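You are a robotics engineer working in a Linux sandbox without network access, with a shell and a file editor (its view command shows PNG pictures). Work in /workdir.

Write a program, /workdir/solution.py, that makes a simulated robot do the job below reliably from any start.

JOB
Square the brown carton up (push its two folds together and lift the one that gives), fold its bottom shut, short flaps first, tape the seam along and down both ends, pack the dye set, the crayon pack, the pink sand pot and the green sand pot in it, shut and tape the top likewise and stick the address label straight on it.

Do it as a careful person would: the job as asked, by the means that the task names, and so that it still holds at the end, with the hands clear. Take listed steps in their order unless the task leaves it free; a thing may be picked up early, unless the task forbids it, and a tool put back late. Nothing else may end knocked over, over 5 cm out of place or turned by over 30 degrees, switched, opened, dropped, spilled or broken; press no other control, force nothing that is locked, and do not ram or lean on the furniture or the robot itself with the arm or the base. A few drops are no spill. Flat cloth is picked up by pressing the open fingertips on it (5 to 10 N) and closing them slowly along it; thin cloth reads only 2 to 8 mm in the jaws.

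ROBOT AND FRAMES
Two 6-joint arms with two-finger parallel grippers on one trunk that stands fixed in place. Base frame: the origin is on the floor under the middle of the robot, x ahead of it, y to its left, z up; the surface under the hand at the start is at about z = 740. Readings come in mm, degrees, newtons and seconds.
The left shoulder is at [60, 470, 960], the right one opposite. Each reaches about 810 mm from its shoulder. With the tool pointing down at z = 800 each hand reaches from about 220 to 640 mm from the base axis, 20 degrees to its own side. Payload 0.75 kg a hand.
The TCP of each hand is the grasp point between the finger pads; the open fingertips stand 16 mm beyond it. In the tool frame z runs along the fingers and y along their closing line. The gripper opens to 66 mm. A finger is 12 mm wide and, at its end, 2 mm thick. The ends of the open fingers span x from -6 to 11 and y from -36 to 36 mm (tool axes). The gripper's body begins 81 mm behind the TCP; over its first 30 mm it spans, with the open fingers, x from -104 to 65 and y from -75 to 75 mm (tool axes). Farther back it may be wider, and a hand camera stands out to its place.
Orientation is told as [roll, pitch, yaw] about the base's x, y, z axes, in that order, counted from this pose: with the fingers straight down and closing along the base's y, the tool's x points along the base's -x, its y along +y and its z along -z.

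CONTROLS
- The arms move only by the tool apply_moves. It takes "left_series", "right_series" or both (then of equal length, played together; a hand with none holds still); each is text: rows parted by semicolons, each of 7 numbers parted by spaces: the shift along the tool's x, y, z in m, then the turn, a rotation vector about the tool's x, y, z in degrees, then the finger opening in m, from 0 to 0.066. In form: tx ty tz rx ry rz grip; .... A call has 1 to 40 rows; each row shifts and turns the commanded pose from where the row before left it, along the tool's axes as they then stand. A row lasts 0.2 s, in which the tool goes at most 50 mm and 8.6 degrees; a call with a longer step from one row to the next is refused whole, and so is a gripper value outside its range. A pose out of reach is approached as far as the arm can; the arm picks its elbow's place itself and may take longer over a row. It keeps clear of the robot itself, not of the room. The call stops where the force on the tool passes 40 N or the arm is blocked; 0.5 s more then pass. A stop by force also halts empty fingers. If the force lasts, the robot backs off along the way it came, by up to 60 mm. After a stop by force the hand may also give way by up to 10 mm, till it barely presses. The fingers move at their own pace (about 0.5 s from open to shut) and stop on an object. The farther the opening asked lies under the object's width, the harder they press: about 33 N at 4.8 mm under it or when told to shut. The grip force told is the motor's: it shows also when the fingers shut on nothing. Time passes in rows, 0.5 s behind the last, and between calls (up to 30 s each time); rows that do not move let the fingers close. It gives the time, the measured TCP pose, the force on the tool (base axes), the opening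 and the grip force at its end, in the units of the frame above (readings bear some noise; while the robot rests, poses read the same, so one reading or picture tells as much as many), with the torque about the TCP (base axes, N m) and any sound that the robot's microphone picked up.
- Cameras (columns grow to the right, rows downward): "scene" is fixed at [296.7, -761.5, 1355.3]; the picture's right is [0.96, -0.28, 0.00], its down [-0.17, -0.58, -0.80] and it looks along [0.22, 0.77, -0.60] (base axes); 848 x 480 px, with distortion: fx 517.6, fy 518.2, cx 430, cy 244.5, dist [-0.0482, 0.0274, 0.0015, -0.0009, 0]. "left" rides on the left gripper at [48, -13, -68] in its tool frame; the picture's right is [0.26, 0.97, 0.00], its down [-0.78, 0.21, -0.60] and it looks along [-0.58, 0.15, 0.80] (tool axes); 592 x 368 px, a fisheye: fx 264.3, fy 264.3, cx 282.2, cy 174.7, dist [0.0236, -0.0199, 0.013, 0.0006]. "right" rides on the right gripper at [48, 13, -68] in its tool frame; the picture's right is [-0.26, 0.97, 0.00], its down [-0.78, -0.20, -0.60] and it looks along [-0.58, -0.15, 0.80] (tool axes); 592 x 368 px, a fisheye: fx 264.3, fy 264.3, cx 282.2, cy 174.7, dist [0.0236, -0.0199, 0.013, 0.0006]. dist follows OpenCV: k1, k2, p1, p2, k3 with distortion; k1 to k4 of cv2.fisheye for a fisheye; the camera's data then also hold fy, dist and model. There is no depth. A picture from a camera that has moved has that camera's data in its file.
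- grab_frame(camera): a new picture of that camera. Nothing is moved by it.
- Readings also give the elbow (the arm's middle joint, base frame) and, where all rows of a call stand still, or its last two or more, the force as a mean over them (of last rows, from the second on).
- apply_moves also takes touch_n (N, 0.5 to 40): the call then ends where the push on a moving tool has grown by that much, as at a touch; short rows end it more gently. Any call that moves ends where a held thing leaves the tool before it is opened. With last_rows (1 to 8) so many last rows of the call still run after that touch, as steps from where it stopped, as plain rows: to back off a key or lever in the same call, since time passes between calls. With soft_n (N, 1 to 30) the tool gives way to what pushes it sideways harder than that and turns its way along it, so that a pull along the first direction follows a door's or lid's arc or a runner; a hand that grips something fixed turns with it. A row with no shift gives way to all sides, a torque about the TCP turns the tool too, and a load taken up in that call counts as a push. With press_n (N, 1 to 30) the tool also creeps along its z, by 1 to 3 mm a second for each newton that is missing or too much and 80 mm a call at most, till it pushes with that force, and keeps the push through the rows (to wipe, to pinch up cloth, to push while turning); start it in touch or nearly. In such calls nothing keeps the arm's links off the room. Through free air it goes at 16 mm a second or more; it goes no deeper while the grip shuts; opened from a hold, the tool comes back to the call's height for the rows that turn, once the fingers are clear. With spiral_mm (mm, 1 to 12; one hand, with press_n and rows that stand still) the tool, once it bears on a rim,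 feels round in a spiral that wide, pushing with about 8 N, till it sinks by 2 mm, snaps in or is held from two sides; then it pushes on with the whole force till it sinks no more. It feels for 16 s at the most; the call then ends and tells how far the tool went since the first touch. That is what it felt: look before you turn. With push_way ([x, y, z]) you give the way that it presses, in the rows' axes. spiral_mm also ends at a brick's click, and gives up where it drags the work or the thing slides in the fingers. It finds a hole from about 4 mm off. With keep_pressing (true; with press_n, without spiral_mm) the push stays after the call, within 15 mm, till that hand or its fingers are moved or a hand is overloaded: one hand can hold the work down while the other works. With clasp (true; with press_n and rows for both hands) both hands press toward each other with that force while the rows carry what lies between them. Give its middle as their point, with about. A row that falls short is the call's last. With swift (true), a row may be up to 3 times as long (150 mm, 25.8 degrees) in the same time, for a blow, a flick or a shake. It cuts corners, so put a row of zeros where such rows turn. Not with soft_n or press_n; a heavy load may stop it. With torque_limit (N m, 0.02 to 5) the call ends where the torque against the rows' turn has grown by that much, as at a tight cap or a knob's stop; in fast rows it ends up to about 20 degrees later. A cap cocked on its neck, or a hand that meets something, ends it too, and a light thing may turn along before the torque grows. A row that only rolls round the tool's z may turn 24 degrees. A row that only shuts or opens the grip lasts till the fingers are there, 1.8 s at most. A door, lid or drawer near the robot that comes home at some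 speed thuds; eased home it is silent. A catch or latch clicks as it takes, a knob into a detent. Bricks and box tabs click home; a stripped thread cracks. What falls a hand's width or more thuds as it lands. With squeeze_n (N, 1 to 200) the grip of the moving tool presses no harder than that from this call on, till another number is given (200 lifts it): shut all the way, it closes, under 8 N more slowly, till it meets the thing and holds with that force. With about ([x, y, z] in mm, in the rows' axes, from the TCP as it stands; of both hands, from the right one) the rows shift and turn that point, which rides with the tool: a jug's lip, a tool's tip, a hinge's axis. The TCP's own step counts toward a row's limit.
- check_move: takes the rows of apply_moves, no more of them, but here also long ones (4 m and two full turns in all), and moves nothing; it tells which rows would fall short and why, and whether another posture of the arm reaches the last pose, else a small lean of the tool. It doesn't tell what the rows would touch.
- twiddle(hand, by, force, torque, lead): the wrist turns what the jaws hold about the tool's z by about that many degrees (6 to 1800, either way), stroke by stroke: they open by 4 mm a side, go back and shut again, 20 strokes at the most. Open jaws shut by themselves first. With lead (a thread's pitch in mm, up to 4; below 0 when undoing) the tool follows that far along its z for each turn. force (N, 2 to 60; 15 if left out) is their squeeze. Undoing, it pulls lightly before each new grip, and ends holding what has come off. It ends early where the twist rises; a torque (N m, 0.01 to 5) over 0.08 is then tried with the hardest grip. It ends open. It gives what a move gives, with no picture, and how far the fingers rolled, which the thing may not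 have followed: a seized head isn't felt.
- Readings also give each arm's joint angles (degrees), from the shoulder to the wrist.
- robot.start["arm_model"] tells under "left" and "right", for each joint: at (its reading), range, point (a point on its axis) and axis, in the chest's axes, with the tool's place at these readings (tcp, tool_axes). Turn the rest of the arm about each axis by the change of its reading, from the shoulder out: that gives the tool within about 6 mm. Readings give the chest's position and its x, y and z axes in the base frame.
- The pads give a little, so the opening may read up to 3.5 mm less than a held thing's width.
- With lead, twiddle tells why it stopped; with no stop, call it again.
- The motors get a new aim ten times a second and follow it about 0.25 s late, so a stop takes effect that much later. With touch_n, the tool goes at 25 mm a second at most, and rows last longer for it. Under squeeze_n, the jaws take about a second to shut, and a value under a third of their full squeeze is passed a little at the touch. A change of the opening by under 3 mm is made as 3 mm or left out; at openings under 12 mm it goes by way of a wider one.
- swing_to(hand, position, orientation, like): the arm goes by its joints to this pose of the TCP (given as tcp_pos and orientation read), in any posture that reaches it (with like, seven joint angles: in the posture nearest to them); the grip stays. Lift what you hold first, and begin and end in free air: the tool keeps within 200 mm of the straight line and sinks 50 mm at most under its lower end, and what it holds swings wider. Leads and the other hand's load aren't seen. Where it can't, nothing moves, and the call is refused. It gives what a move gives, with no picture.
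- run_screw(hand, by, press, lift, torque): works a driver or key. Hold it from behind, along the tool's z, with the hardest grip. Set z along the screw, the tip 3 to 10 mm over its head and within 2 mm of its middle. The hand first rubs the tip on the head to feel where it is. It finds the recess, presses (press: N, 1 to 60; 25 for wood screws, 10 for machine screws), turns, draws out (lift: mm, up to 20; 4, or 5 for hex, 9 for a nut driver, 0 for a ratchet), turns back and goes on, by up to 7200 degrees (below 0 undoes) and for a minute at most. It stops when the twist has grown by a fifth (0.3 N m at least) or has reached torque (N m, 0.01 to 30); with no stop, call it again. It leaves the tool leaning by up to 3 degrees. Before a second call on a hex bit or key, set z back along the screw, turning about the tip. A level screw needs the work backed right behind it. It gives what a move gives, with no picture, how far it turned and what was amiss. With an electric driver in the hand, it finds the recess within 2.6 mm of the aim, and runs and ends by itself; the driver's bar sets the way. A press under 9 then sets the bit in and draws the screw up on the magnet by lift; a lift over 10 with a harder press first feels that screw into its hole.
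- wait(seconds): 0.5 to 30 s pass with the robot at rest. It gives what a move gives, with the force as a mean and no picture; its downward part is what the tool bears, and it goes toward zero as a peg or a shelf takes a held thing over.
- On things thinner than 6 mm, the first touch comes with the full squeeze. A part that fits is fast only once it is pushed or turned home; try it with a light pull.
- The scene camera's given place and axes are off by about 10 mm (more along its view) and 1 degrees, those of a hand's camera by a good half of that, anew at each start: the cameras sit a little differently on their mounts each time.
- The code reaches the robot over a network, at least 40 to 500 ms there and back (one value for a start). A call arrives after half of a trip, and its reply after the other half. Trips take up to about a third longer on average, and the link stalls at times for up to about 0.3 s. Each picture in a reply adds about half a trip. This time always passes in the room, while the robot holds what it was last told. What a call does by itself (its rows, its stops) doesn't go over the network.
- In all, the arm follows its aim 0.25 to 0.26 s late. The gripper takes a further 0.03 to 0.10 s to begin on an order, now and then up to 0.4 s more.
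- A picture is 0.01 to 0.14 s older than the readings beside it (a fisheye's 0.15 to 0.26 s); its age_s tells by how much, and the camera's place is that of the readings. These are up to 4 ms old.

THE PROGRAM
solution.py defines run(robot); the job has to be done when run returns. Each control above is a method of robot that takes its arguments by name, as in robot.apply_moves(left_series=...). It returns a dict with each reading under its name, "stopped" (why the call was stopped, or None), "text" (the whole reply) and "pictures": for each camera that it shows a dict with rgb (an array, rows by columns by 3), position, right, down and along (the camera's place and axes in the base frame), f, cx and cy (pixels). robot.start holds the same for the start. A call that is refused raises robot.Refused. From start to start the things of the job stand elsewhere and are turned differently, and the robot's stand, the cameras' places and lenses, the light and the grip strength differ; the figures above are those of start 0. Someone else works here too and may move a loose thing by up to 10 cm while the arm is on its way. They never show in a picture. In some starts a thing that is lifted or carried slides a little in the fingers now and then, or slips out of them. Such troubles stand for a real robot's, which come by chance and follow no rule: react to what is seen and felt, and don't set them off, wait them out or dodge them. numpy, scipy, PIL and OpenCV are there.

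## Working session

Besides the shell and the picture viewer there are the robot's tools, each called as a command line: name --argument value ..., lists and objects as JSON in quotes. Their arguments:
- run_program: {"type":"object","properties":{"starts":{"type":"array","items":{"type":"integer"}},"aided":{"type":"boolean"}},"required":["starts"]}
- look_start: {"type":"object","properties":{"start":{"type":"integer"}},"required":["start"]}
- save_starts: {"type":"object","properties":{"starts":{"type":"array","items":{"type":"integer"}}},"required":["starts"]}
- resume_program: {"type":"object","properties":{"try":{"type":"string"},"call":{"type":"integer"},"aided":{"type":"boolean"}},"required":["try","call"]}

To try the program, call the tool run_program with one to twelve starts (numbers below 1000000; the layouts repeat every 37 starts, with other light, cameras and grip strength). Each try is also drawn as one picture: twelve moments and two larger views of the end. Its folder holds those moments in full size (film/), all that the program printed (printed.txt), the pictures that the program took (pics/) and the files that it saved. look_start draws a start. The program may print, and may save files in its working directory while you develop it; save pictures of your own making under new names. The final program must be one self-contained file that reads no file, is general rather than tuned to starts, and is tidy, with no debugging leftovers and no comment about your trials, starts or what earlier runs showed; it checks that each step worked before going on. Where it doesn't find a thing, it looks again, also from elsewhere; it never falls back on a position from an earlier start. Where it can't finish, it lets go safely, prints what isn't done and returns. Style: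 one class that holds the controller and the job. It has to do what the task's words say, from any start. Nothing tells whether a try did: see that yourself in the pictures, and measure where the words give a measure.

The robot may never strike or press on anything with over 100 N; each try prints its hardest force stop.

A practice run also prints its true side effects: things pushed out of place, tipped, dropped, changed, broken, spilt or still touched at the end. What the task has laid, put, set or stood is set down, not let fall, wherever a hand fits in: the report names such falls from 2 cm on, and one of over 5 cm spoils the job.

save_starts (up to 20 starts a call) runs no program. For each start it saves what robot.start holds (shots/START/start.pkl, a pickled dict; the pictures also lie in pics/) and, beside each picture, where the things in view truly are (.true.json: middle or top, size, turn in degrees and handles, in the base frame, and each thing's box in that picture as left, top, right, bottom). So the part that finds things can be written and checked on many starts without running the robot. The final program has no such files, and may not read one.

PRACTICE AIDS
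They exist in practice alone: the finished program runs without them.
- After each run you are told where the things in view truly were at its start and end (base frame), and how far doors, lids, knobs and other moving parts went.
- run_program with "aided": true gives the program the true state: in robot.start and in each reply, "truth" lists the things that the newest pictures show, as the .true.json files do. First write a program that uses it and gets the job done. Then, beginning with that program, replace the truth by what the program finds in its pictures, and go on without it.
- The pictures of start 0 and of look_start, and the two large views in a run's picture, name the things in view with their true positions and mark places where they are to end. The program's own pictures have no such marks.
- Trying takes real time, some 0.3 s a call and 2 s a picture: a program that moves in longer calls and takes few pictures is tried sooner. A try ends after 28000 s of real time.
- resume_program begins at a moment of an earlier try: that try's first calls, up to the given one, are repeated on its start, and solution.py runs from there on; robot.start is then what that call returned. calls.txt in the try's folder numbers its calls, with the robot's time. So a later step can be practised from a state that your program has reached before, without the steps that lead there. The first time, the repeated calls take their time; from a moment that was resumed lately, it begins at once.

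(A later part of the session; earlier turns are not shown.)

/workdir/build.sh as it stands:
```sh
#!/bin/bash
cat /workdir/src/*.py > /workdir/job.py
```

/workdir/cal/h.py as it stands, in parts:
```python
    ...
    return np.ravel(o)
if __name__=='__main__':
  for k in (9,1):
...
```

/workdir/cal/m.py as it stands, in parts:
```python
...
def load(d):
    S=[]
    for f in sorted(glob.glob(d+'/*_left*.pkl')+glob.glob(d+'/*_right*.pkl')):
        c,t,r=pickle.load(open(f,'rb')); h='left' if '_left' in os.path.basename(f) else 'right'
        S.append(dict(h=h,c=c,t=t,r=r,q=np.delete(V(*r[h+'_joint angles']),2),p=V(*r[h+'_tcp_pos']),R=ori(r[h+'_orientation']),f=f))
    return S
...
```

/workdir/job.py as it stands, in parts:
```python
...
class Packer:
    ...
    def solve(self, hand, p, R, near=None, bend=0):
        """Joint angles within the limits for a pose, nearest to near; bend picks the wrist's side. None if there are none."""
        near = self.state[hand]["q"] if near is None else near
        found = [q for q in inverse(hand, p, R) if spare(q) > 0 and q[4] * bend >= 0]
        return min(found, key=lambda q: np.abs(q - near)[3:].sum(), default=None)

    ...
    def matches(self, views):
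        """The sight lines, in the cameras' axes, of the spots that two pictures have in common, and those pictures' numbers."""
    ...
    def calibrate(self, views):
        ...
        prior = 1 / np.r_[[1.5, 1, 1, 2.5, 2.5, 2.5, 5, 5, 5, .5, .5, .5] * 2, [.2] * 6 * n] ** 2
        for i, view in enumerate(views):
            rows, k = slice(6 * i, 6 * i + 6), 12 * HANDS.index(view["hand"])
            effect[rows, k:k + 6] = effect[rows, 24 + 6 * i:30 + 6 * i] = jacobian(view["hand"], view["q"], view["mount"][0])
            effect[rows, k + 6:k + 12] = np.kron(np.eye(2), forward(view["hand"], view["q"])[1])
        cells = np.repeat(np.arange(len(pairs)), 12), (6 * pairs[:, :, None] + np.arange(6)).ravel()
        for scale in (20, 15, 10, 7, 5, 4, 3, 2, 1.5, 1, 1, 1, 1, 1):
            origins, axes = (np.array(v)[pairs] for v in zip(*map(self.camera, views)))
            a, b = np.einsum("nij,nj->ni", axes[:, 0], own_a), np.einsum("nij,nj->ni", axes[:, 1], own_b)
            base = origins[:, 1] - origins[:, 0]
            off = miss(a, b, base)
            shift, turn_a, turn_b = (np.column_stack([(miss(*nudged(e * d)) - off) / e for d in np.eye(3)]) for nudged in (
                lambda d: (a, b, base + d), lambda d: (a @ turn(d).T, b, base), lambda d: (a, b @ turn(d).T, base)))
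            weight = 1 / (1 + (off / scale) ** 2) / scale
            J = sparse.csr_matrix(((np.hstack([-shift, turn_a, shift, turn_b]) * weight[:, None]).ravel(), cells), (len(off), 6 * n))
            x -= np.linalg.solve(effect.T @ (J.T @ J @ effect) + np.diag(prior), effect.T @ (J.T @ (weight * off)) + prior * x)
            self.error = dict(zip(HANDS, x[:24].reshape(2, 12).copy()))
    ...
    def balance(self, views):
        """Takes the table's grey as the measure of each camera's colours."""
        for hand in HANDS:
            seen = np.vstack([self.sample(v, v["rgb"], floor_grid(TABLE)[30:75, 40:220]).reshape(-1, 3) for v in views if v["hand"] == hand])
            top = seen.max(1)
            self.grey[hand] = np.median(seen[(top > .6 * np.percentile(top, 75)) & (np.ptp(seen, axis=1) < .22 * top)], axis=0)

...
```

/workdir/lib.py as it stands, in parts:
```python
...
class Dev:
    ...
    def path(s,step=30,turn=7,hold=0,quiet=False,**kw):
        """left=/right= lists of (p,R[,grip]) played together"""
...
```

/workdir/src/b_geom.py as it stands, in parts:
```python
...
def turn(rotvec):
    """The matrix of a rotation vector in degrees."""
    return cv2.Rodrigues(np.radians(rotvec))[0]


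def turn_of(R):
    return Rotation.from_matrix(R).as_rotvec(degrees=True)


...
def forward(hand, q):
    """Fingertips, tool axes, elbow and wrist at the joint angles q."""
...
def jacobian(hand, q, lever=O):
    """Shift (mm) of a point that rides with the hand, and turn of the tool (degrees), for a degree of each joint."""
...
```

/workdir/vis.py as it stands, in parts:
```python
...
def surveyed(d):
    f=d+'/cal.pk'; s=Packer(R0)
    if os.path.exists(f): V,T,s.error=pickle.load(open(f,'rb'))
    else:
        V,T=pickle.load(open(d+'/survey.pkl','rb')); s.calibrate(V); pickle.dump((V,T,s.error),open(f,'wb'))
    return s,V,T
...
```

```bash
cd /workdir; cat src/h_tape.py src/i_pack.py src/j_job.py; cat dev.py; cat dry.py; cat solution.py; cat vis.py t.py; cat lg
```

```text
    # ------------------------------------------------------------------ the tape

    def take_gun(self):
        """Takes the tape gun by its handle so that the butt rests against the hand; lays it down again if it slides."""
        for _ in range(4):
            gun = self.find("tape gun")
            along = heading(gun["yaw"])
            p = gun["p"] - 42 * along - 17 * np.cross(Z, along) + 5 * Z
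            self.fly(right=goal(p + 70 * Z, lean(along, 28), 50), over=900)
            self.settle("right")
            self.go("right", goal(p), step=15)
            self.go("right", goal(grip=0), hold=1)
            self.check(17 < self.opening("right") < 27, "the tape gun isn't in the fingers")
            self.gun_axes, self.lever["right"] = GUN_AXES, GUN_AXES @ ROLLER
            self.go("right", goal(p + 150 * Z, push=3 * Z), step=15, hold=2)
            if self.gun_sits():
                return
            self.put_gun()
        raise RuntimeError("the tape gun keeps sliding in the fingers")

    def gun_sits(self):
        self.sight_gun()
        return size(self.lever["right"] - GUN_AXES @ ROLLER) < 35

    def put_gun(self):
        """Lays the tape gun where it lay at first."""
        G = turn(self.gun_home["yaw"] * Z)
        R = G @ self.gun_axes.T
        p = self.gun_home["p"] + G @ vec(141, -50, 28) - R @ self.lever["right"]
        self.fly(right=goal(p + 170 * Z, R), step=25, spin=5)
        self.go("right", goal(p + 40 * Z), step=20)
        self.go("right", goal(p + Z, push=O), step=6)
        self.go("right", goal(grip=50), hold=1)
        self.lever["right"] = O
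        self.go("right", goal(p + 110 * Z))

    def gun_at(self, u, z, pitch, push=O, v=0):
        """A waypoint with the roller's axis over the seam's line and the gun pitched down from a."""
        along, side = cos(pitch) * self.a - sin(pitch) * Z, np.cross(self.a, Z)
        R = np.column_stack([along, np.cross(side, along), side]) @ self.gun_axes.T
        return goal(self.spot(u, v, z) - R @ self.lever["right"], R, push=push + 2 * Z)

    def dab(self, u, z, pitch, way):
        """Presses the roller on harder and harder till the tape is heard to take. Gives how far in it was aimed."""
        self.heard = ""
        for depth in range(0, 17, 2):
            self.go("right", self.gun_at(u + depth * way @ self.a, z + depth * way[2], pitch, min(depth, 4) * way), step=4)
            if "rip" in self.heard:
                break
        self.check("rip" in self.heard, "the tape doesn't take")
        return depth

    def top_pitch(self, u, rim):
        """The gun's pitch on the top: clear of the left hand, but with the wrist well bent."""
        for pitch in range(104 if u > 50 else 116, 90, -2):
            q = self.solve("right", *map(self.gun_at(u, rim + 12, pitch).get, "pR"), bend=1)
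            if q is not None and q[4] > 24 and -110 < q[3] < 0:
                break
        return pitch

    def tape_half(self, rim):
        """Tapes the right end wall and the seam from there past its middle, while the left hand holds the carton."""
        at, pitch = self.gun_at, self.top_pitch(103, rim)
        self.fly(right=at(205, rim + 45, 152), bend=-1, step=25, spin=5, hold=2)
        self.check(self.gun_sits(), "the tape gun has slid in the fingers")
        self.move(goal(push=3 * self.a - 16 * Z), [at(165, rim - 26, 158), at(138, rim - 30, 158)], step=14)
        self.settle("right")
        self.dab(128, rim - 30, 158, -self.a)
        self.move(goal(push=-16 * Z), [at(150, rim - 25, 158), at(152, rim + 30, 150)], step=12)
        self.fly(right=at(130, rim + 42, pitch), spin=5, hold=2)
        self.check(self.gun_sits(), "the tape gun has slid in the fingers")
        self.go("right", at(103, rim + 36, pitch), at(103, rim + 22, pitch), step=8)
        self.settle("right")
        height = rim + 14 - self.dab(103, rim + 14, pitch, -Z)
        for u in (72, 42, 12, -18):
            self.heard, pitch = "", self.top_pitch(u, rim)
            self.go("right", at(u, height, pitch, -4 * Z, 3), step=6)
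            self.check("rip" in self.heard, "the tape doesn't run")
        self.heard = ""
        self.go("right", at(-16, rim + 45, pitch), step=10)
        self.fly(right=at(-6, rim + 52, 154), bend=-1, spin=5)
        self.fly(right=at(205, rim + 70, 154), bend=-1, spin=5, hold=2)
        self.sight_gun()
        self.check("snap" in self.heard, "the tape isn't cut")

    def spin_carton(self, rim, by):
        """Turns the carton clockwise where it stands, in strokes with two opposite corners between the open fingers."""
        def both(yaw, side, off, z, push=0):
            corner = LONG * heading(yaw) + side * WIDE * heading(yaw + 90)
            out = heading(yaw + side * 45)
            return [goal(self.middle + k * (corner + (off - 25) * out) + z * Z, turn(18 * out) @ lean(-k * out, 22), 66, -push * k * out)
                    for k in (-1, 1)]

        end, path = self.yaw - by, []
        while self.yaw > end + .5:
            top, side = max((wrap(self.yaw + 35 * k + 112, 180) - 112, k) for k in (-1, 1))
            first = top - 35 * side
            last = first - min(self.yaw - end, top + 136)
            if not path:
                self.fly(*both(first, side, 25, rim + 35), over=rim + 35)
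            path = [both(yaw - 35 * side, side, 30, rim + 35) for yaw in (-100, -70, -45) if path and yaw < top]
            path += [both(first, side, 20, rim + 25), both(first, side, 18, rim - 28), both(first, side, 0, rim - 28, 4)]
            path += [both(yaw, side, 0, rim - 28, 4) for yaw in np.linspace(first, last, 7)[1:]]
            path += [both(last, side, 18, rim - 28), both(last, side, 22, rim + 30)]
            self.move(*map(list, zip(*path)), step=14, spin=4)
            self.set_carton(self.middle, self.yaw + last - first)
        self.set_carton(self.middle, wrap(self.yaw + 90, 180) - 90)

    def tape(self, side):
        """Tapes the seam and both ends in two overlapping strips."""
        rim = RIM[side]
        for half in (0, 1):
            self.find_carton(side)
            by = self.yaw - self.station[1] + 180 * half
            if by > 8:
                self.spin_carton(rim, by)
                self.find_carton(side)
            self.hold_shut(rim)
            self.take_gun()
            self.tape_half(rim)
            self.put_gun()
            self.go("left", goal(self.want("left") + 60 * Z, push=O), step=15)

    # ------------------------------------------------------------------ the goods and the label

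    def turn_over(self, middle):
        """Clasps the carton by its end walls, rolls it over in the air and sets it on its taped bottom at middle."""
        start, end = 850, RIM["bottom"] + TABLE - 850

        def both(off, z, tilt, roll, push=0):
            ways = self.a, -self.a
            return [goal(self.middle - (LONG + off) * w + z * Z,
                         turn(tilt * np.cross(Z, w)) @ turn(roll * self.a) @ frame(w, Z), 66, push * w) for w in ways]

        self.fly(*both(45, 900, 35, 0), over=960)
        self.move(*map(list, zip(both(15, start, 24, 0))), step=15)
        self.settle(*HANDS, tolerance=2.5)
        self.move(*map(list, zip(both(2, start, 24, 0, 2), both(2, start, 24, 0, 9))), step=5)
        self.move(*map(list, zip(both(2, start + 30, 16, 0, 9), both(2, 925, 0, 0, 9))), step=10, spin=3)
        self.check(max(map(self.lack, HANDS)) < 20, "the carton isn't between the hands")
        self.move(*map(list, zip(*[both(2, 925, 0, roll, 9) for roll in range(30, 181, 30)])), spin=5)
        self.set_carton(middle, self.yaw)
        self.move(*map(list, zip(both(2, 925, 0, 180, 9), both(2, end + 50, 10, 180, 9), both(2, end + 12, 22, 180, 9))), step=12, spin=3)
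        self.move(*map(list, zip(both(2, end - 1, 24, 180, 9), both(2, end - 1, 24, 180, 3), both(25, end + 3, 24, 180))), step=5)
        self.move(*both(60, 930, 40, 180))

    def grasp(self, hand, name, way, tilt, shift=0):
        """Takes a thing by its upper sides, leaning toward way, shift ahead of its middle. Gives the fingertips' height over its base."""
        thing = self.things[name]
        height = thing["dims"][2] - (19 if "pot" in name else 15)
        p = thing["p"] + shift * way + height * Z
        self.fly(**{hand: goal(p + 65 * Z, lean(way, tilt), 66)}, over=870)
        self.settle(hand)
        self.go(hand, goal(p), step=12)
        self.go(hand, goal(grip=thing["dims"][1] - 7), hold=2)
        self.go(hand, goal(p + 50 * Z), step=12)
        self.check(self.holds(hand, name), f"the {name} isn't in the fingers")
        return height

    def holds(self, hand, name):
        return self.opening(hand) > GOODS[name][1] - 5.5

    def pack(self):
        """Packs the goods about the carton's middle, clear of the short flaps' sweep: the boxes below, the pots on the dye set."""
        for name, u, v, base, way, tilt, shift in (("crayon pack", 42, 16, TABLE + 10, 1, 30, 28), ("dye set", -11, 13, TABLE + 6, 1, 27, 28),
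                                                   ("pink sand pot", -7, 41, TABLE + 37, 1, 12, 0), ("green sand pot", -7, -17, TABLE + 37, -1, 12, 0)):
            thing = self.things[name] = self.find(name)
            reach = thing["p"] - MIRROR["left"] * SHOULDER
            pick = bearing(reach) if "pot" in name else thing["yaw"] + 180 * (heading(thing["yaw"]) @ reach < 0)
            height = self.grasp("left", name, heading(pick), tilt, shift)
            p = self.spot(u, v + shift, base + height)
            R = turn(-u / 4 * self.f) @ lean(way * self.f, tilt)
            self.fly(goal(vec(*p[:2], 943), R), over=943)
            self.settle("left")
            self.go("left", goal(p + 40 * Z), step=20)
            self.go("left", goal(p), step=8, hold=1)
            self.go("left", goal(grip=62), hold=1)
            self.go("left", goal(vec(*p[:2], 930)), step=20)

    def shove(self, distance):
        """Pushes the packed carton along its seam with the left hand's open fingers."""
        p = self.spot(-LONG - 5, 0, 800)
        self.fly(goal(p - 25 * self.a + 125 * Z, lean(self.a, 28), 66), over=930)
        self.go("left", goal(p - 20 * self.a), step=20)
        self.go("left", goal(p), goal(p + distance * self.a, push=2 * self.a), step=8)
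        self.go("left", goal(p + (distance - 25) * self.a, push=O), goal(p + (distance - 30) * self.a + 130 * Z), step=20)
        self.set_carton(self.middle + distance * self.a, self.yaw)

    def check(self, good, trouble):
        if not good:
            raise RuntimeError(trouble)
"""dev wrapper round job.Packer: logging, truth, states"""
import sys,os,pickle,time,traceback,subprocess
sys.path.insert(0,'/workdir')
from job import *
import job
np.set_printoptions(precision=1,suppress=True,linewidth=200)
DRY=bool(os.environ.get('DRY'))
CAL9={'left':vec(1.11,.45,-.46,-2.86,-1.78,.58,2.4,3.07,-.39,.43,-.1,-.06),'right':vec(.39,.48,-.6,-1.98,-.66,2.39,9.97,1.57,-7.78,.44,-.07,.1)}
def cloud(h,st):
    p,R,e,w=forward(h,st['q']); P=np.vstack([fingers(st['grip']),BODY])@R.T+p
    return P,np.vstack([np.linspace(p-130*R[:,2],w,4),np.linspace(w,e,10)])
STATES={}
def load_state(state):
    if isinstance(state,tuple): return pickle.loads(pickle.load(open(f'/workdir/runs/{state[0]}/states.pkl','rb'))[state[1]])
    return pickle.load(open(f'/workdir/st/{state}.pkl','rb'))
class D(Packer):
    verbose=1
    def __init__(s,robot,state=None):
        if not DRY: sys.stdout=open('log.txt','w',buffering=1)
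        s.n=0; s.T={}; s.last=''
        Packer.__init__(s,robot); s.note(robot.start)
        if state: s.__dict__.update(load_state(state)); s.__dict__.pop('verbose',0)
        if isinstance(state,tuple): s.n=state[1]
    def note(s,r):
        for t in r.get('truth',[]):
            n=t['name']
            if n=='sand pot':
                old=[k for k in s.T if k.startswith('sand pot')]; near=sorted((size(vec(*s.T[k]['centre'])-t['centre']),k) for k in old)
                n=near[0][1] if near and (near[0][0]<30 or len(old)>1) else 'sand pot %d'%len(old)
            s.T[n]=t
    def where(s):
        return next((f'{x.name}:{x.lineno}' for x in traceback.extract_stack()[::-1] if x.name not in('where','call','move','go','fly','plan','check','settle','show','raised','wrapper')),'')
    def plan(s,paths,*a,**k):
        S=Packer.plan(s,paths,*a,**k)
        if DRY:
            w=set(); n=len(next(iter(S.values())))
            for i in range(n):
                C={h:cloud(h,S[h][i] if h in S else s.state[h]) for h in HANDS}; d=lambda A,B:np.linalg.norm(A[:,None]-B[None],axis=2).min()
                g=min(d(C['left'][0],C['right'][0])-8,d(C['left'][0],C['right'][1])-40,d(C['left'][1],C['right'][0])-40,d(C['left'][1],C['right'][1])-75)
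                if g<15: w.add('HANDS NEAR %d'%(g//10*10))
                for h in S:
                    q=S[h][i]['q']; wr=forward(h,q)[3]
                    if q[2]<BENT-6: w.add(h+' STRETCHED')
                    if spare(q)<2: w.add(h+' LIMIT')
                    if abs(q[4])<10 and not (len(a)>2 and a[2] is not None): w.add(h+' SINGULAR')
                    if gap(C[h][0],[DECK])<15 or (wr[0]<212 and wr[2]<880): w.add(h+' DECK')
                    if C[h][0][20:,2].min()<745: w.add(h+' TABLE')
            if w or os.environ.get('Q'): print('  ',s.where(),n,*sorted(w),*[np.round(S[h][-1]['q']).astype(int) for h in S])
        return S
    def check(s,good,trouble):
        if not DRY: Packer.check(s,good,trouble)
    def call(s,name,**kw):
        r=Packer.call(s,name,**kw); s.n+=1; s.note(r)
        if DRY: return r
        STATES[s.n]=pickle.dumps({**{k:v for k,v in s.__dict__.items() if k not in('robot','views','reply')},'reply':{k:v for k,v in s.reply.items() if k not in('pictures','truth')}})
        if name=='grab_frame':
            pickle.dump((r['pictures'][kw['camera']],r.get('truth'),{k:v for k,v in s.reply.items() if k not in('pictures','truth')},{k:v for k,v in s.__dict__.items() if k in('error','things','state','middle','yaw','slant','lever','grey')},s.where()),open(f"{s.n:03d}_{kw['camera']}.pkl",'wb'))
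        if name in('apply_moves','wait'):
            if s.verbose or r['stopped']:
                print(f"[{s.n}|{s.reply['time_s']:.0f}] {s.where()}",*[s.show(h) for h in HANDS if h+'_series' in kw],(r['stopped'] or '')[:130]+s.roller(),r.get('heard',''),end=''); c=s.cartons(); print('' if c==s.last else ' | '+c); s.last=c
            x={k:r[k] for k in r if not k.startswith(('left','right','chest','stopped in')) and k not in('stopped','text','time_s','truth','pictures','stops so far','heard')}
            if x and name!='wait': print('     ',str(x)[:160])
        return r
    def show(s,h):
        p,R=s.pose(h); i=lambda v:','.join('%.0f'%x for x in v); return f"{h[0]} {i(p)} e {i(p-s.want(h))} g{s.opening(h):.0f} F{size(s.force(h)):.0f}"
    def cartons(s):
        o=[f"{''.join(w[0] for w in k.split()[2:])}{t['now']:.0f}" for k,t in s.T.items() if k.startswith('brown carton ') and 'now' in t and abs(t['now'])>3.5 and k[13:] not in('back wall','right wall')]
        t=s.T.get('brown carton')
        if not t or 'brown carton back wall' not in s.T: return ''
        return '%.0f,%.0f,%.0f y%.0f t%.0f '%(*(vec(*t['centre'])+s.T['brown carton back wall']['centre'])/2,t['yaw'],t['tilt'])+' '.join(sorted(o))
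    def save(s,name):
        if DRY: return
        pickle.dump({k:v for k,v in s.__dict__.items() if k not in('robot','views')},open(f'/workdir/st/{name}.pkl','wb')); print('SAVED',name,'call',s.n,os.getcwd())
    def pic(s,cam): return s.call('grab_frame',camera=cam)['pictures'][cam]
    def tlying(s):
        if DRY and hasattr(s,'a'): s.slant=45; return
        t=s.T['brown carton']; s.set_carton(t['centre'],t['yaw']); s.slant=s.T.get('brown carton left wall',{}).get('now',0)
    def tstanding(s,force=False):
        if DRY and not force: return
        t=s.T['brown carton']; b=vec(*s.T['brown carton back wall']['centre']); yaw=s.yaw+wrap(t['yaw']-s.yaw,180); s.slant=s.T['brown carton left wall']['now']
        s.set_carton(b-76.75*heading(yaw+90) if s.slant<80 else (b+t['centre'])/2,yaw)
    def find(s,name):
        t=s.T[{'tape gun':'red tape gun','pink sand pot':'sand pot 0','green sand pot':'sand pot 1','label':'address label'}.get(name,name)]
        b=block(vec(*t['centre'][:2],TABLE),t['yaw'],GOODS.get(name,(307,125,58)))
        if name=='tape gun' and not hasattr(s,'gun_home'): s.gun_home=b
        return b
    def find_carton(s,shape): s.tstanding()
    def sight_gun(s):
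        if DRY: return
        s.pic('right')
        G,R=s.gunpose(s.gun_axes); p,T=s.pose('right'); print('   gun rot',turn_of(GUN_AXES.T@T.T@R))
        s.gun_axes=T.T@R; s.lever['right']=T.T@(G+R@vec(141,-50,0)-p)
    def roller(s):
        if DRY or 'red tape gun' not in s.T or not s.lever['right'].any(): return ''
        G,R=s.gunpose(GUN_AXES); r=G+R@vec(141,-50,0); p,T=s.pose('right'); t=s.T['brown carton']; a=heading(s.yaw+wrap(t['yaw']-s.yaw,180))
        d=r-(vec(*t['centre'])+s.T['brown carton back wall']['centre'])/2-49.75*Z
        return ' roller %.0f,%.0f,%.0f RO %.0f,%.0f,%.0f'%(d@a,d@np.cross(Z,a),d[2],*GUN_AXES.T@T.T@(r-p))
    def gunpose(s,Rtg):
        from scipy.optimize import least_squares
        t=s.T['red tape gun']; G=vec(*t['centre']); hd=vec(*t['handles'][0])-G; R0=s.pose('right')[1]@Rtg
        def f(x):
            R=turn(x)@R0; return np.r_[R@vec(-93.4,-17,0)-hd,np.degrees(np.arccos(np.clip(R[2,2],-1,1)))-t['tilt'],np.hypot(*R[:2,0])*wrap(bearing(R[:,0])-t['yaw'])]
        return G,turn(least_squares(f,np.zeros(3)+.01).x)@R0
def guard(f,robot):
    if DRY: return f(robot)
    try: f(robot)
    except Exception as e:
        print('FAIL',repr(e),[f"{x.name}:{x.lineno}" for x in traceback.extract_tb(e.__traceback__)][1:6]); robot.grab_frame(camera='scene')
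    pickle.dump(STATES,open('states.pkl','wb'))
"""kinematic dry run of solution.py: python3 dry.py [start|state]"""
import sys,pickle,json,runpy,os
os.environ['DRY']='1'; sys.path.insert(0,'/workdir'); os.system('bash /workdir/build.sh')
from job import *
from lib import rpy,ori
class Mock:
    class Refused(Exception): pass
    def __init__(s,arg):
        s.shot=pickle.load(open('/workdir/shots/9/start.pkl','rb'))
        if arg.isdigit():
            s.shot=pickle.load(open(f'/workdir/shots/{arg}/start.pkl','rb')); s.start=dict(s.shot); T=[]
            for c in ('scene','left','right'): T+=json.load(open(f'/workdir/shots/{arg}/pics/000_{c}.true.json'))['things']
            s.start['truth']=T
        else:
            import dev; d=dev.load_state((arg.split('/')[0],int(arg.split('/')[1])) if '/' in arg else arg); s.start=d.get('r') or d['reply']; s.start['truth']=list(d['T'].values())
        s.r=dict(s.start); s.r['stopped']=None; s.r.pop('truth'); s.r.pop('heard',None)
        s.P={h:(vec(*s.r[h+'_tcp_pos']),ori(s.r[h+'_orientation'])) for h in HANDS}
        if not arg.isdigit(): s.P=dict(d.get('cmd') or d['aim'])
        s.Q={h:np.delete(vec(*s.r[h+'_joint angles']),2) for h in HANDS}
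    def apply_moves(s,**kw):
        s.r=dict(s.r); n=0
        for h in HANDS:
            if h+'_series' in kw:
                p,R=s.P[h]; rows=kw[h+'_series'].split(';'); n=len(rows)
                for row in rows:
                    v=vec(*map(float,row.split())); p=p+R@v[:3]*1000; R=R@turn(v[3:6]); q=Packer.follow(None,h,p+TIP*R[:,2],R,s.Q[h])
                    if q is None: print('DRY: aim out of reach',h,p,file=sys.stderr)
                    else: s.Q[h]=q
                s.P[h]=(p,R); s.r[h+'_tcp_pos']=list(p); s.r[h+'_orientation']=list(rpy(R)); s.r[h+'_joint angles']=list(np.insert(s.Q[h],2,0))
        s.r['time_s']+=n*.2+.8; s.r['stopped']=None
        return s.r
    def swing_to(s,hand,position,orientation,like):
        s.P[hand]=(vec(*position),ori(orientation)); return s.apply_moves(**{hand+'_series':'0 0 0 0 0 0 0'})
    def wait(s,seconds): s.r['time_s']+=seconds; return s.r
    def grab_frame(s,camera): return {'pictures':{camera:s.shot['pictures'][camera]}}
os.makedirs('/tmp/dry',exist_ok=True); os.chdir('/tmp/dry')
m=Mock(sys.argv[1] if len(sys.argv)>1 else '9'); t0=m.r['time_s']
try: runpy.run_path("/workdir/solution.py")["run"](m)
except RuntimeError as e:
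    import traceback; print("FAIL",e,[f"{x.name}:{x.lineno}" for x in traceback.extract_tb(e.__traceback__)][1:5])
print('dry ok, time',m.r['time_s']-t0,file=sys.stderr)
import sys; sys.path.insert(0,'/workdir')
from dev import *
def job(robot):
    s=D(robot); V=s.survey()
    if not DRY:
        pickle.dump((V,s.T),open('survey.pkl','wb')); t=time.process_time(); s.calibrate(V); print(s.error,time.process_time()-t)
def run(robot): guard(job,robot)
import sys,os,glob; os.environ['DRY']='1'; sys.path.insert(0,'/workdir'); os.system('bash /workdir/build.sh')
from dev import *
class R0: start=pickle.load(open('/workdir/shots/9/start.pkl','rb'))
def surveyed(d):
    f=d+'/cal.pk'; s=Packer(R0)
    if os.path.exists(f): V,T,s.error=pickle.load(open(f,'rb'))
    else:
        V,T=pickle.load(open(d+'/survey.pkl','rb')); s.calibrate(V); pickle.dump((V,T,s.error),open(f,'wb'))
    return s,V,T
def proj(s,v,P):
    o,A=s.camera(v); return pixels(v,(P-o)@A)
def sample(s,v,P):
    uv=proj(s,v,P); ok=(uv>2).all(1)&(uv<(589,365)).all(1)&(np.hypot(*(uv-(v['cx'],v['cy'])).T)<280); uv=uv[ok].round().astype(int); return v['rgb'][uv[:,1],uv[:,0]]
from vis import *
from multiprocessing import Pool
def one(d):
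    s,V,T=surveyed(d); s.balance(V); o=d[-7:]; t0=time.process_time()
    for n in LOOKS:
        b=s.locate(V,n)
        if b is None: o+=f' {n} NONE'; continue
        k={'flat carton':'brown carton','tape gun':'red tape gun','label':'address label'}.get(n,n)
        t=min([T['sand pot 0'],T['sand pot 1']],key=lambda t:size(t['centre']-b['p'])) if 'pot' in n else T[k]
        e=b['p']-t['centre']-(75*heading(t['yaw']) if 'carton' in n else 0); e=e@turn(t['yaw']*Z) if n in('flat carton','tape gun','label') else e
        o+=' %s %.0f,%.0f,%.0f(%.1f)'%(n[:2],*e[:2],0 if 'pot' in n else wrap(b['yaw']-t['yaw'],360 if 'gun' in n else 180),b['share'])
    e=s.table_edges(V); im=np.uint8(s.plan_view(V,'grey',TABLE)*120+128); im=cv2.cvtColor(im,cv2.COLOR_GRAY2BGR); im[int((e[0]-150)/5)]=im[:,int((e[1]+800)/5)]=(0,0,255)
    return o+f' {e} {time.process_time()-t0:.0f}s',im[::-1,::-1]
R=Pool(4).map(one,[f'runs/077_start{i}' for i in range(12)])
for o,im in R: print(o)
cv2.imwrite('v/a.png',np.vstack([np.hstack([r[1] for r in R[k:k+4]]) for k in (0,4,8)]))
#!/bin/bash
cat $(bash /workdir/last.sh)/log.txt
```

```bash
cd /workdir; cat > /tmp/a.py <<'E'
import sys; sys.path.insert(0,'/workdir')
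from vis import *
for i in range(12):
    s,V,T=surveyed(f'/workdir/runs/077_start{i}')
    st=pickle.load(open(f'/workdir/shots/{i}/start.pkl','rb'))
    m={h:np.array([v['mount'][0] for v in V if v['hand']==h]) for h in HANDS}
    print(i,st['chest position'],np.round(turn_of(np.array(st['chest axes']).T),2),'L',s.error['left'],'R',s.error['right'],m['left'].mean(0),m['left'].std(0))
E
python3 /tmp/a.py; python3 t.py
```

```text
0 [0.1, -0.2, 959.9] [0. 0. 0.] L [ 0.1  0.2  0.  -2.   0.9 -0.8  2.2 -1.4 -0.2  0.2 -0.   0. ] R [ 1.9  0.3  0.1 -4.7 -1.6 -0.4 -3.7 -1.6 10.5  0.  -0.2 -0. ] [ 47.5 -12.9 -83.9] [0.3 0.3 0.3]
1 [-0.1, -0.0, 960.2] [0. 0. 0.] L [-0.7 -0.3  0.4 -0.3  1.3  0.9 -1.6  0.4  0.5 -0.2  0.1 -0. ] R [-0.2 -0.  -0.1  3.4 -1.7  2.8  3.  -3.  -6.6  0.1  0.3  0.1] [ 48.4 -12.5 -84.3] [0.4 0.8 0.2]
2 [0.0, 0.1, 959.9] [0. 0. 0.] L [ 0.1 -0.2 -0.6  0.9 -0.1  1.3  1.   0.6  2.4 -0.5  0.1 -0.1] R [-0.8 -0.8  0.2  1.3  1.6  1.3 -0.7 -3.5 -3.1  0.5 -0.7  0.1] [ 48.2 -12.3 -84.5] [0.4 0.9 0.3]
3 [-0.0, 0.0, 960.0] [0. 0. 0.] L [-0.1 -0.3 -0.1  1.  -0.5  2.7 -5.7 -1.7 -1.6  0.2  0.4 -0.1] R [ 0.5 -0.1  0.  -2.   0.8  0.4 -5.4 -3.3  2.7 -0.1  0.2  0. ] [ 48.2 -12.  -84.7] [0.7 0.7 0.3]
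4 [0.1, -0.2, 960.0] [0. 0. 0.] L [ 1.1  0.3  0.1 -4.5  1.9 -0.2  1.1  0.3 -1.2 -0.4 -0.4  0. ] R [-0.   0.1 -0.   0.3  1.6  0.9 -3.3 -2.  -7.5 -0.5  0.3  0. ] [ 48.2 -12.8 -83.9] [0.3 0.8 0.4]
5 [-0.0, 0.1, 960.0] [0. 0. 0.] L [ 1.7  0.1  0.  -4.  -0.6  3.7 -1.3  5.   1.2 -0.1 -0.3 -0.2] R [-1.1  0.1  0.1  1.7  1.5  1.1 -5.3  0.7  6.9 -0.1 -0.6  0. ] [ 47.6 -13.1 -84. ] [0.5 0.3 0.6]
6 [0.1, -0.2, 960.0] [0. 0. 0.] L [-1.1  0.   0.   1.6  1.1 -0.4 -7.5  1.3 -2.5 -0.1  0.5  0. ] R [ 2.1  0.   0.1 -4.7 -1.7 -2.2 -1.2  9.6 -1.8  0.   0.  -0.2] [ 48.3 -12.4 -84.3] [0.4 0.9 0.3]
7 [-0.1, -0.0, 960.0] [0. 0. 0.] L [ 1.5  0.   0.1 -2.8 -1.   2.3 11.5  7.1 -3.5  0.1 -0.3 -0.2] R [ -0.6   0.4  -0.1  -0.6   2.5  -0.2 -11.9  -6.1   1.1   0.2  -0.2   0. ] [ 48.5 -12.8 -84.2] [0.4 1.  0.5]
8 [0.0, 0.2, 960.0] [0. 0. 0.] L [ 0.5  0.3 -0.7 -0.1 -1.2 -3.9  3.6 -8.5 -4.9 -0.2 -0.3  0.2] R [ 0.6  0.4 -0.3 -3.4 -0.7  2.4 -8.   0.2  4.2 -0.2 -0.4  0.1] [ 47.8 -11.9 -84.4] [0.6 0.3 0.2]
9 [0.1, -0.2, 960.1] [0. 0. 0.] L [ 1.3  0.4 -0.4 -2.8 -1.9  0.5  1.4  2.7  1.1  0.3 -0.  -0. ] R [ 0.4  0.2 -0.3 -1.9 -0.7  2.4  8.4  1.  -6.1  0.4 -0.   0.1] [ 47.5 -12.9 -84. ] [0.3 0.3 0.3]
10 [0.0, -0.1, 960.1] [0. 0. 0.] L [ 1.4  0.  -0.  -3.4  0.3 -2.4 -7.   1.3  3.   0.   0.1  0.1] R [-0.5 -0.  -0.2  0.9  2.6  1.2  2.3  3.1 -3.  -0.1  0.1  0. ] [ 48.4 -12.3 -84.4] [0.5 0.9 0.2]
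11 [-0.0, -0.1, 960.2] [0. 0. 0.] L [ 1.5  0.2 -0.1 -4.  -2.1 -1.4  5.4  0.9 -4.  -0.5  0.1  0. ] R [ 0.4  0.3 -0.1 -1.5 -1.3  1.4 -3.1  1.  -1.7  0.2 -0.1  0. ] [ 48.3 -13.  -84. ] [0.5 0.7 0.3]
_start0 pi -4,4,0(0.6) green sand pot NONE dy -2,4,0(0.8) cr -3,6,0(0.9) fl -0,0,2(0.9) ta 12,-3,0(0.8) la -6,-3,0(0.7) [275. 450.] 4s
_start1 pi -3,6,0(0.5) green sand pot NONE dy -5,4,0(0.8) cr -1,4,0(0.8) fl -4,2,2(0.9) ta 19,11,0(0.7) la -7,-4,1(0.6) [230. 445.] 5s
_start2 pi 3,-3,0(0.6) gr 1,-3,0(0.5) dy 2,-3,1(0.6) cr 3,-4,0(0.8) fl 10,2,0(0.9) ta 5,-2,-2(0.7) la 5,4,0(0.6) [230. 395.] 5s
_start3 pi 0,0,0(0.6) green sand pot NONE dy -2,-1,-1(0.8) cr 0,-2,1(0.8) fl 7,-2,0(0.9) ta 5,-1,-0(0.8) la 3,1,1(0.6) [225. 350.] 4s
_start4 pi -8,4,0(0.5) gr -8,3,0(0.5) dy -8,4,0(0.8) cr -6,2,1(0.7) fl -3,2,0(0.9) ta 3,2,0(0.7) la -4,-7,0(0.6) [220. 400.] 4s
_start5 pi -1,-0,0(0.7) gr 0,-0,0(0.5) dy -2,-2,-1(0.8) cr 0,-0,0(0.7) fl 8,-3,0(0.9) ta 1,-5,-0(0.8) la 2,2,-0(0.7) [275. 495.] 4s
_start6 pi -2,2,0(0.6) green sand pot NONE dy -2,4,0(0.8) cr -0,2,1(0.9) fl 1,4,1(0.9) ta 13,2,-0(0.7) la -5,-2,0(0.6) [275. 450.] 4s
_start7 pi -1,-2,0(0.6) green sand pot NONE dy 0,-3,0(0.8) cr -1,-4,-1(0.8) fl -0,-6,-1(0.9) ta -1,-6,-1(0.7) la 6,-2,-1(0.7) [225. 540.] 4s
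_start8 pi 6,-2,0(0.7) gr 6,-3,0(0.5) dy 5,-2,0(0.9) cr 6,-4,-0(0.9) fl 6,3,0(0.9) ta 9,-6,0(0.7) la 4,7,-0(0.7) [230. 445.] 4s
_start9 pi 8,-0,0(0.6) green sand pot NONE dy 7,0,0(0.8) cr 8,-2,-0(0.8) fl 4,5,0(0.9) ta 9,-1,-0(0.7) la 1,8,0(0.7) [235. 495.] 4s
start10 pi -4,0,0(0.6) gr -4,0,0(0.5) dy -4,1,-0(0.8) cr -2,1,0(0.8) fl 3,-7,0(0.9) ta 0,2,0(0.7) la -1,-4,0(0.7) [175. 400.] 4s
start11 pi 6,0,0(0.6) gr 6,0,0(0.5) dy 6,0,0(0.8) cr 6,-0,-0(0.8) fl 2,4,0(0.9) ta 10,0,0(0.8) la 1,5,0(0.6) [190. 395.] 4s
```

```bash
cd /workdir; cat > /tmp/a.py <<'E'
import sys; sys.path.insert(0,'/workdir')
from vis import *
from multiprocessing import Pool
import matplotlib; matplotlib.use('Agg')
def one(i):
    s,V,T=surveyed(f'/workdir/runs/077_start{i}')
    oa,ob,pairs=s.matches(V)
    origins, axes = (np.array(v)[pairs] for v in zip(*map(s.camera, V)))
    a, b = np.einsum("nij,nj->ni", axes[:, 0], oa), np.einsum("nij,nj->ni", axes[:, 1], ob)
    base=origins[:,1]-origins[:,0]; n=np.cross(a,b); nn=(n*n).sum(1)
    ta=(np.cross(base,b)*n).sum(1)/nn; tb=(np.cross(base,a)*n).sum(1)/nn
    P=(origins[:,0]+a*ta[:,None]+origins[:,1]+b*tb[:,None])/2; d=abs((base*n).sum(1))/np.sqrt(nn)
    ok=(d<1.5)&(nn>.04)&(ta>50)&(ta<800)
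    return P[ok],pairs[ok]%2
R=Pool(2).map(one,range(12))
import matplotlib.pyplot as plt
fig,ax=plt.subplots(4,4,figsize=(16,11))
for k,i in enumerate((0,4,8,9)):
    P,h=R[i]; c=h.sum(1)
    ax[k,0].scatter(-P[:,1],P[:,0],c=P[:,2],s=3,vmin=730,vmax=760); ax[k,0].set_xlim(-600,900); ax[k,0].set_ylim(100,1100)
    ax[k,1].scatter(P[:,0],P[:,2],c=c,s=2); ax[k,1].set_ylim(720,780);ax[k,1].set_xlim(100,1100)
    ax[k,2].scatter(P[:,1],P[:,2],c=c,s=2); ax[k,2].set_ylim(720,780);ax[k,2].set_xlim(-900,600)
    ax[k,3].hist(P[:,2],np.arange(720,830,1))
plt.tight_layout(); plt.savefig('/workdir/v/a.png',dpi=80)
E
python3 /tmp/a.py
```

```text
Traceback (most recent call last):
  File "/tmp/a.py", line 4, in <module>
    import matplotlib; matplotlib.use('Agg')
    ^^^^^^^^^^^^^^^^^
ModuleNotFoundError: No module named 'matplotlib'
```

View /workdir/v/a.png

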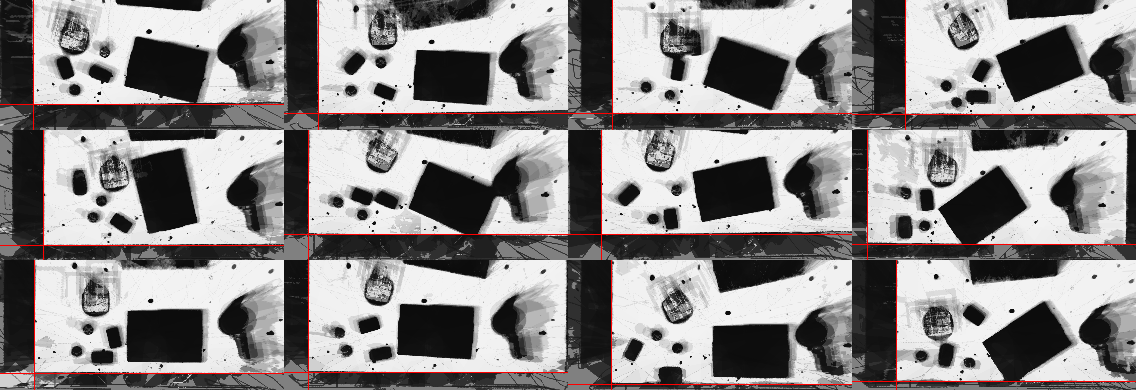

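```bash
cd /workdir; cat > /tmp/a.py <<'E'
import sys; sys.path.insert(0,'/workdir')
from vis import *
from multiprocessing import Pool
def one(i):
    s,V,T=surveyed(f'/workdir/runs/077_start{i}')
    oa,ob,pairs=s.matches(V)
    origins, axes = (np.array(v)[pairs] for v in zip(*map(s.camera, V)))
    a, b = np.einsum("nij,nj->ni", axes[:, 0], oa), np.einsum("nij,nj->ni", axes[:, 1], ob)
    base=origins[:,1]-origins[:,0]; n=np.cross(a,b); nn=(n*n).sum(1)
    ta=(np.cross(base,b)*n).sum(1)/nn; tb=(np.cross(base,a)*n).sum(1)/nn
    P=(origins[:,0]+a*ta[:,None]+origins[:,1]+b*tb[:,None])/2; d=abs((base*n).sum(1))/np.sqrt(nn)
    ok=(d<1.5)&(nn>.04)&(ta>50)&(ta<800)
    P=P[ok]; 
    m=(abs(P[:,2]-740)<9)&(P[:,0]<900); A=np.c_[np.ones(len(P)),(P[:,0]-450)/100,(P[:,1]+100)/100]; w=m*1.
    c=np.array([740,0,0.])
    for sc in (4,3,2,1.5,1,1,1):
        w=m/(1+((P[:,2]-A@c)/sc)**2)**2; c=np.linalg.solve(A.T@(A*w[:,None]),A.T@(w*P[:,2]))
    h=np.histogram(P[:,2]-A@c+740,np.arange(734.5,760,2))[0]
    return f'{i} n{len(P)} plane {np.round(c,2).tolist()} {h} cross-hand {((pairs[ok]%2).sum(1)==1).sum()} play {np.std([v["play"] for v in V],0).round(2).tolist()}'
for o in Pool(2).map(one,range(12)): print(o)
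E
python3 /tmp/a.py
```

```text
0 n2352 plane [740.31, -0.44, -0.28] [ 9 20 84 29 10 19  7 16 40 14  5 20] cross-hand 623 play [0.04, 0.06, 0.04, 0.03, 0.05, 0.03]
1 n1950 plane [738.63, 0.27, -0.17] [ 7  8 79 25 11  6 11 10 25 11 17 36] cross-hand 668 play [0.03, 0.05, 0.02, 0.04, 0.04, 0.05]
2 n1581 plane [742.9, 0.79, 0.01] [ 6 14 70 28 15 11 16 17 39 31 13 19] cross-hand 416 play [0.04, 0.04, 0.02, 0.03, 0.02, 0.06]
3 n1972 plane [742.18, 0.05, -0.04] [ 5 10 52 37 28 15 11 22 61 51 14  9] cross-hand 505 play [0.04, 0.03, 0.04, 0.06, 0.05, 0.03]
4 n1950 plane [737.61, 0.13, -0.52] [ 7 18 62 36 14 10 12 10 24 23 30 34] cross-hand 712 play [0.04, 0.03, 0.04, 0.03, 0.04, 0.02]
5 n2198 plane [741.81, 0.12, -0.25] [ 8 20 83 42 18  8 12 26 36 33 20 51] cross-hand 720 play [0.03, 0.03, 0.04, 0.05, 0.03, 0.02]
6 n2097 plane [738.62, 0.17, 0.06] [ 8 28 87 38 20 18 21 20 37 16 27 23] cross-hand 713 play [0.03, 0.04, 0.02, 0.03, 0.03, 0.03]
7 n2564 plane [738.33, 0.17, -0.14] [11 46 50 33 14 13 14 18 32 26 23 78] cross-hand 1054 play [0.04, 0.03, 0.04, 0.06, 0.04, 0.04]
8 n3042 plane [739.98, 0.12, 0.01] [ 8 18 66 30 13 14 16 16 18  4 15 52] cross-hand 1256 play [0.05, 0.05, 0.03, 0.05, 0.04, 0.04]
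9 n2761 plane [738.76, 0.21, 0.08] [ 4 10 64 24 12  7 16 15 15 11  9 55] cross-hand 1237 play [0.04, 0.03, 0.03, 0.04, 0.03, 0.04]
10 n1751 plane [740.59, 0.15, -0.36] [ 4 14 74 33 10  8  9 13 49 33  8  4] cross-hand 313 play [0.04, 0.04, 0.03, 0.03, 0.05, 0.04]
11 n2659 plane [738.09, -0.12, -0.22] [ 2 13 59 27  8 13 14 25 36 12 16 38] cross-hand 962 play [0.05, 0.04, 0.03, 0.04, 0.03, 0.04]
```

```bash
cd /workdir; cat > /tmp/b.py <<'E'
import sys; sys.path.insert(0,'/workdir')
from vis import *
from multiprocessing import Pool
def calib(self, views, M, play, plane, flex, pr):
    def miss(a, b, base):
        na, nb = np.cross(base, a), np.cross(base, b)
        return views[0]["f"] * (na * b).sum(1) / np.sqrt((na ** 2 + nb ** 2).sum(1))
    def high(a,b,base):
        n=np.cross(a,b); nn=(n*n).sum(1)
        return (a[:,2]*(np.cross(base,b)*n).sum(1)/nn+base[:,2]+b[:,2]*(np.cross(base,a)*n).sum(1)/nn)/2
    own_a, own_b, pairs = M
    n, e = len(views), 1e-4
    x, effect = np.zeros(24 + 6 * n+6), np.zeros((6 * n, 24 + 6 * n+6))
    prior = 1 / np.r_[pr * 2, [play] * 6 * n,[flex+1e-6]*6] ** 2
    for i, view in enumerate(views):
        rows, k = slice(6 * i, 6 * i + 6), 12 * HANDS.index(view["hand"]); view['play']=0
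        effect[rows, k:k + 6] = effect[rows, 24 + 6 * i:30 + 6 * i] = J=jacobian(view["hand"], view["q"], view["mount"][0])
        view['load']=jacobian(view['hand'],view['q'],-130*Z)[2]
        effect[rows,-6:]=J*view['load']
        effect[rows, k + 6:k + 12] = np.kron(np.eye(2), forward(view["hand"], view["q"])[1])
    cells = np.repeat(np.arange(len(pairs)), 12), (6 * pairs[:, :, None] + np.arange(6)).ravel()
    self.error={h:np.zeros(12) for h in HANDS}
    for scale in (20, 15, 10, 7, 5, 4, 3, 2, 1.5, 1, 1, 1, 1, 1,1,1):
        origins, axes = (np.array(v)[pairs] for v in zip(*map(self.camera, views)))
        a, b = np.einsum("nij,nj->ni", axes[:, 0], own_a), np.einsum("nij,nj->ni", axes[:, 1], own_b)
        base = origins[:, 1] - origins[:, 0]
        H=np.diag(prior); g=prior*x
        for fn in (miss,high)[:1+(plane>0 and scale<3)]:
            off = fn(a, b, base)
            shift, turn_a, turn_b = (np.column_stack([(fn(*nudged(e * d)) - off) / e for d in np.eye(3)]) for nudged in (
                lambda d: (a, b, base + d), lambda d: (a @ turn(d).T, b, base), lambda d: (a, b @ turn(d).T, base)))
            if fn is high:
                off=off+origins[:,0,2]-TABLE; weight=weight*plane*scale/(1+(off/2/scale)**2)*((np.cross(a,b)**2).sum(1)>.04)*(abs(off)<5); sa=Z-shift
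            else: weight = 1 / (1 + (off / scale) ** 2) / scale; sa=-shift
            J = sparse.csr_matrix(((np.hstack([sa, turn_a, shift, turn_b]) * weight[:, None]).ravel(), cells), (len(off), 6 * n))
            H=H+effect.T @ (J.T @ J @ effect); g=g+effect.T @ (J.T @ (weight * off))
        x -= np.linalg.solve(H,g)
        self.error = dict(zip(HANDS, x[:24].reshape(2, 12).copy()))
        for view, pl in zip(views, x[24:-6].reshape(n, 6).copy()):
            view["play"] = pl+x[-6:]*view['load']
    return x,np.sqrt(np.diag(np.linalg.inv(H)))
def judge(s,V,T):
    s.balance(V); E=[]
    for n in ('dye set','crayon pack'):
        t=T[n]; colour,height,parts=LOOKS[n]
        sh=lambda x,y,yaw:[vec(x,y,TABLE)+p@turn(yaw*Z).T for p in parts]
        b,_=s.fit(V,colour,sh,(*t['centre'][:2],t['yaw']),(2,2,0)); E.append(b[:2]-t['centre'][:2])
    return np.mean(E,0)
P0=[1.5, 1, 1, 2.5, 2.5, 2.5, 5, 5, 5, .5, .5, .5]
CASES=[(.2,0,0,P0),(.06,0,0,P0),(.06,1,0,P0),(.06,1,.1,P0),(.03,1,0,P0)]
def one(i):
    d=f'/workdir/runs/077_start{i}'; s,V,T=surveyed(d); f=d+'/m.pk'
    if not os.path.exists(f): pickle.dump(s.matches(V),open(f,'wb'))
    M=pickle.load(open(f,'rb')); o=[]
    for c in CASES:
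        x,sd=calib(s,V,M,*c); o.append(judge(s,V,T))
        if c[2]: fl=x[-6:]; 
    return np.array(o),fl,sd[:12]
if __name__=='__main__':
    R=Pool(2).map(one,range(12)); np.set_printoptions(precision=2)
    for o,fl,sd in R: print(np.round(o).astype(int).tolist(),fl)
    print(np.sqrt((np.array([r[0] for r in R])**2).mean(0)).tolist(),sd)
E
export OMP_NUM_THREADS=1; time python3 /tmp/b.py
```

```text
[[-2, 5], [-2, 5], [-2, 5], [-2, 6], [-2, 5]] [ 0.   -0.04  0.02  0.03 -0.08  0.  ]
[[-3, 4], [-2, 5], [-3, 5], [-4, 5], [-2, 6]] [ 0.   -0.01  0.   -0.04  0.02  0.  ]
[[3, -4], [4, -4], [1, -4], [0, -4], [1, -4]] [ 0.    0.01  0.02 -0.2  -0.02  0.  ]
[[0, -2], [0, -1], [0, -2], [-1, -2], [0, -2]] [ 0.   -0.02  0.05 -0.1  -0.02 -0.  ]
[[-7, 4], [-8, 4], [-8, 6], [-8, 6], [-8, 6]] [ 0.   -0.01 -0.    0.01 -0.06  0.  ]
[[-1, -2], [0, -2], [-1, -1], [-1, -1], [0, -1]] [ 0.   -0.01  0.   -0.02 -0.02 -0.  ]
[[-2, 3], [-2, 3], [-2, 2], [-2, 2], [-2, 3]] [ 0.   -0.01  0.05 -0.   -0.01 -0.  ]
[[0, -4], [-1, -2], [-1, 0], [-2, 0], [-1, 0]] [ 0.   -0.02 -0.04 -0.04 -0.04 -0.  ]
[[6, -3], [6, -2], [5, -2], [5, -2], [5, -2]] [ 0.   -0.01  0.01 -0.07 -0.03  0.  ]
[[7, -1], [7, -1], [6, 0], [6, 0], [7, 0]] [ 0.   -0.01  0.01 -0.09  0.   -0.  ]
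[[-4, 1], [-4, 0], [-4, 1], [-4, 1], [-4, 0]] [ 0.   -0.01 -0.02 -0.05 -0.11 -0.  ]
[[6, 0], [6, 0], [6, 0], [6, 1], [6, 0]] [ 0.   -0.02 -0.01 -0.03 -0.05  0.  ]
[[4.046603514059662, 2.937721622845387], [4.264680527307995, 2.8540906315906183], [4.0594539862728665, 3.178705187126775], [3.977802994954208, 3.265188866410844], [4.180186399352705, 3.227486121839514]] [0.05 0.1  0.11 0.03 0.05 0.49 0.41 0.46 0.83 0.04 0.04 0.49]
real	0m30.492s
user	0m57.189s
sys	0m1.153s
```

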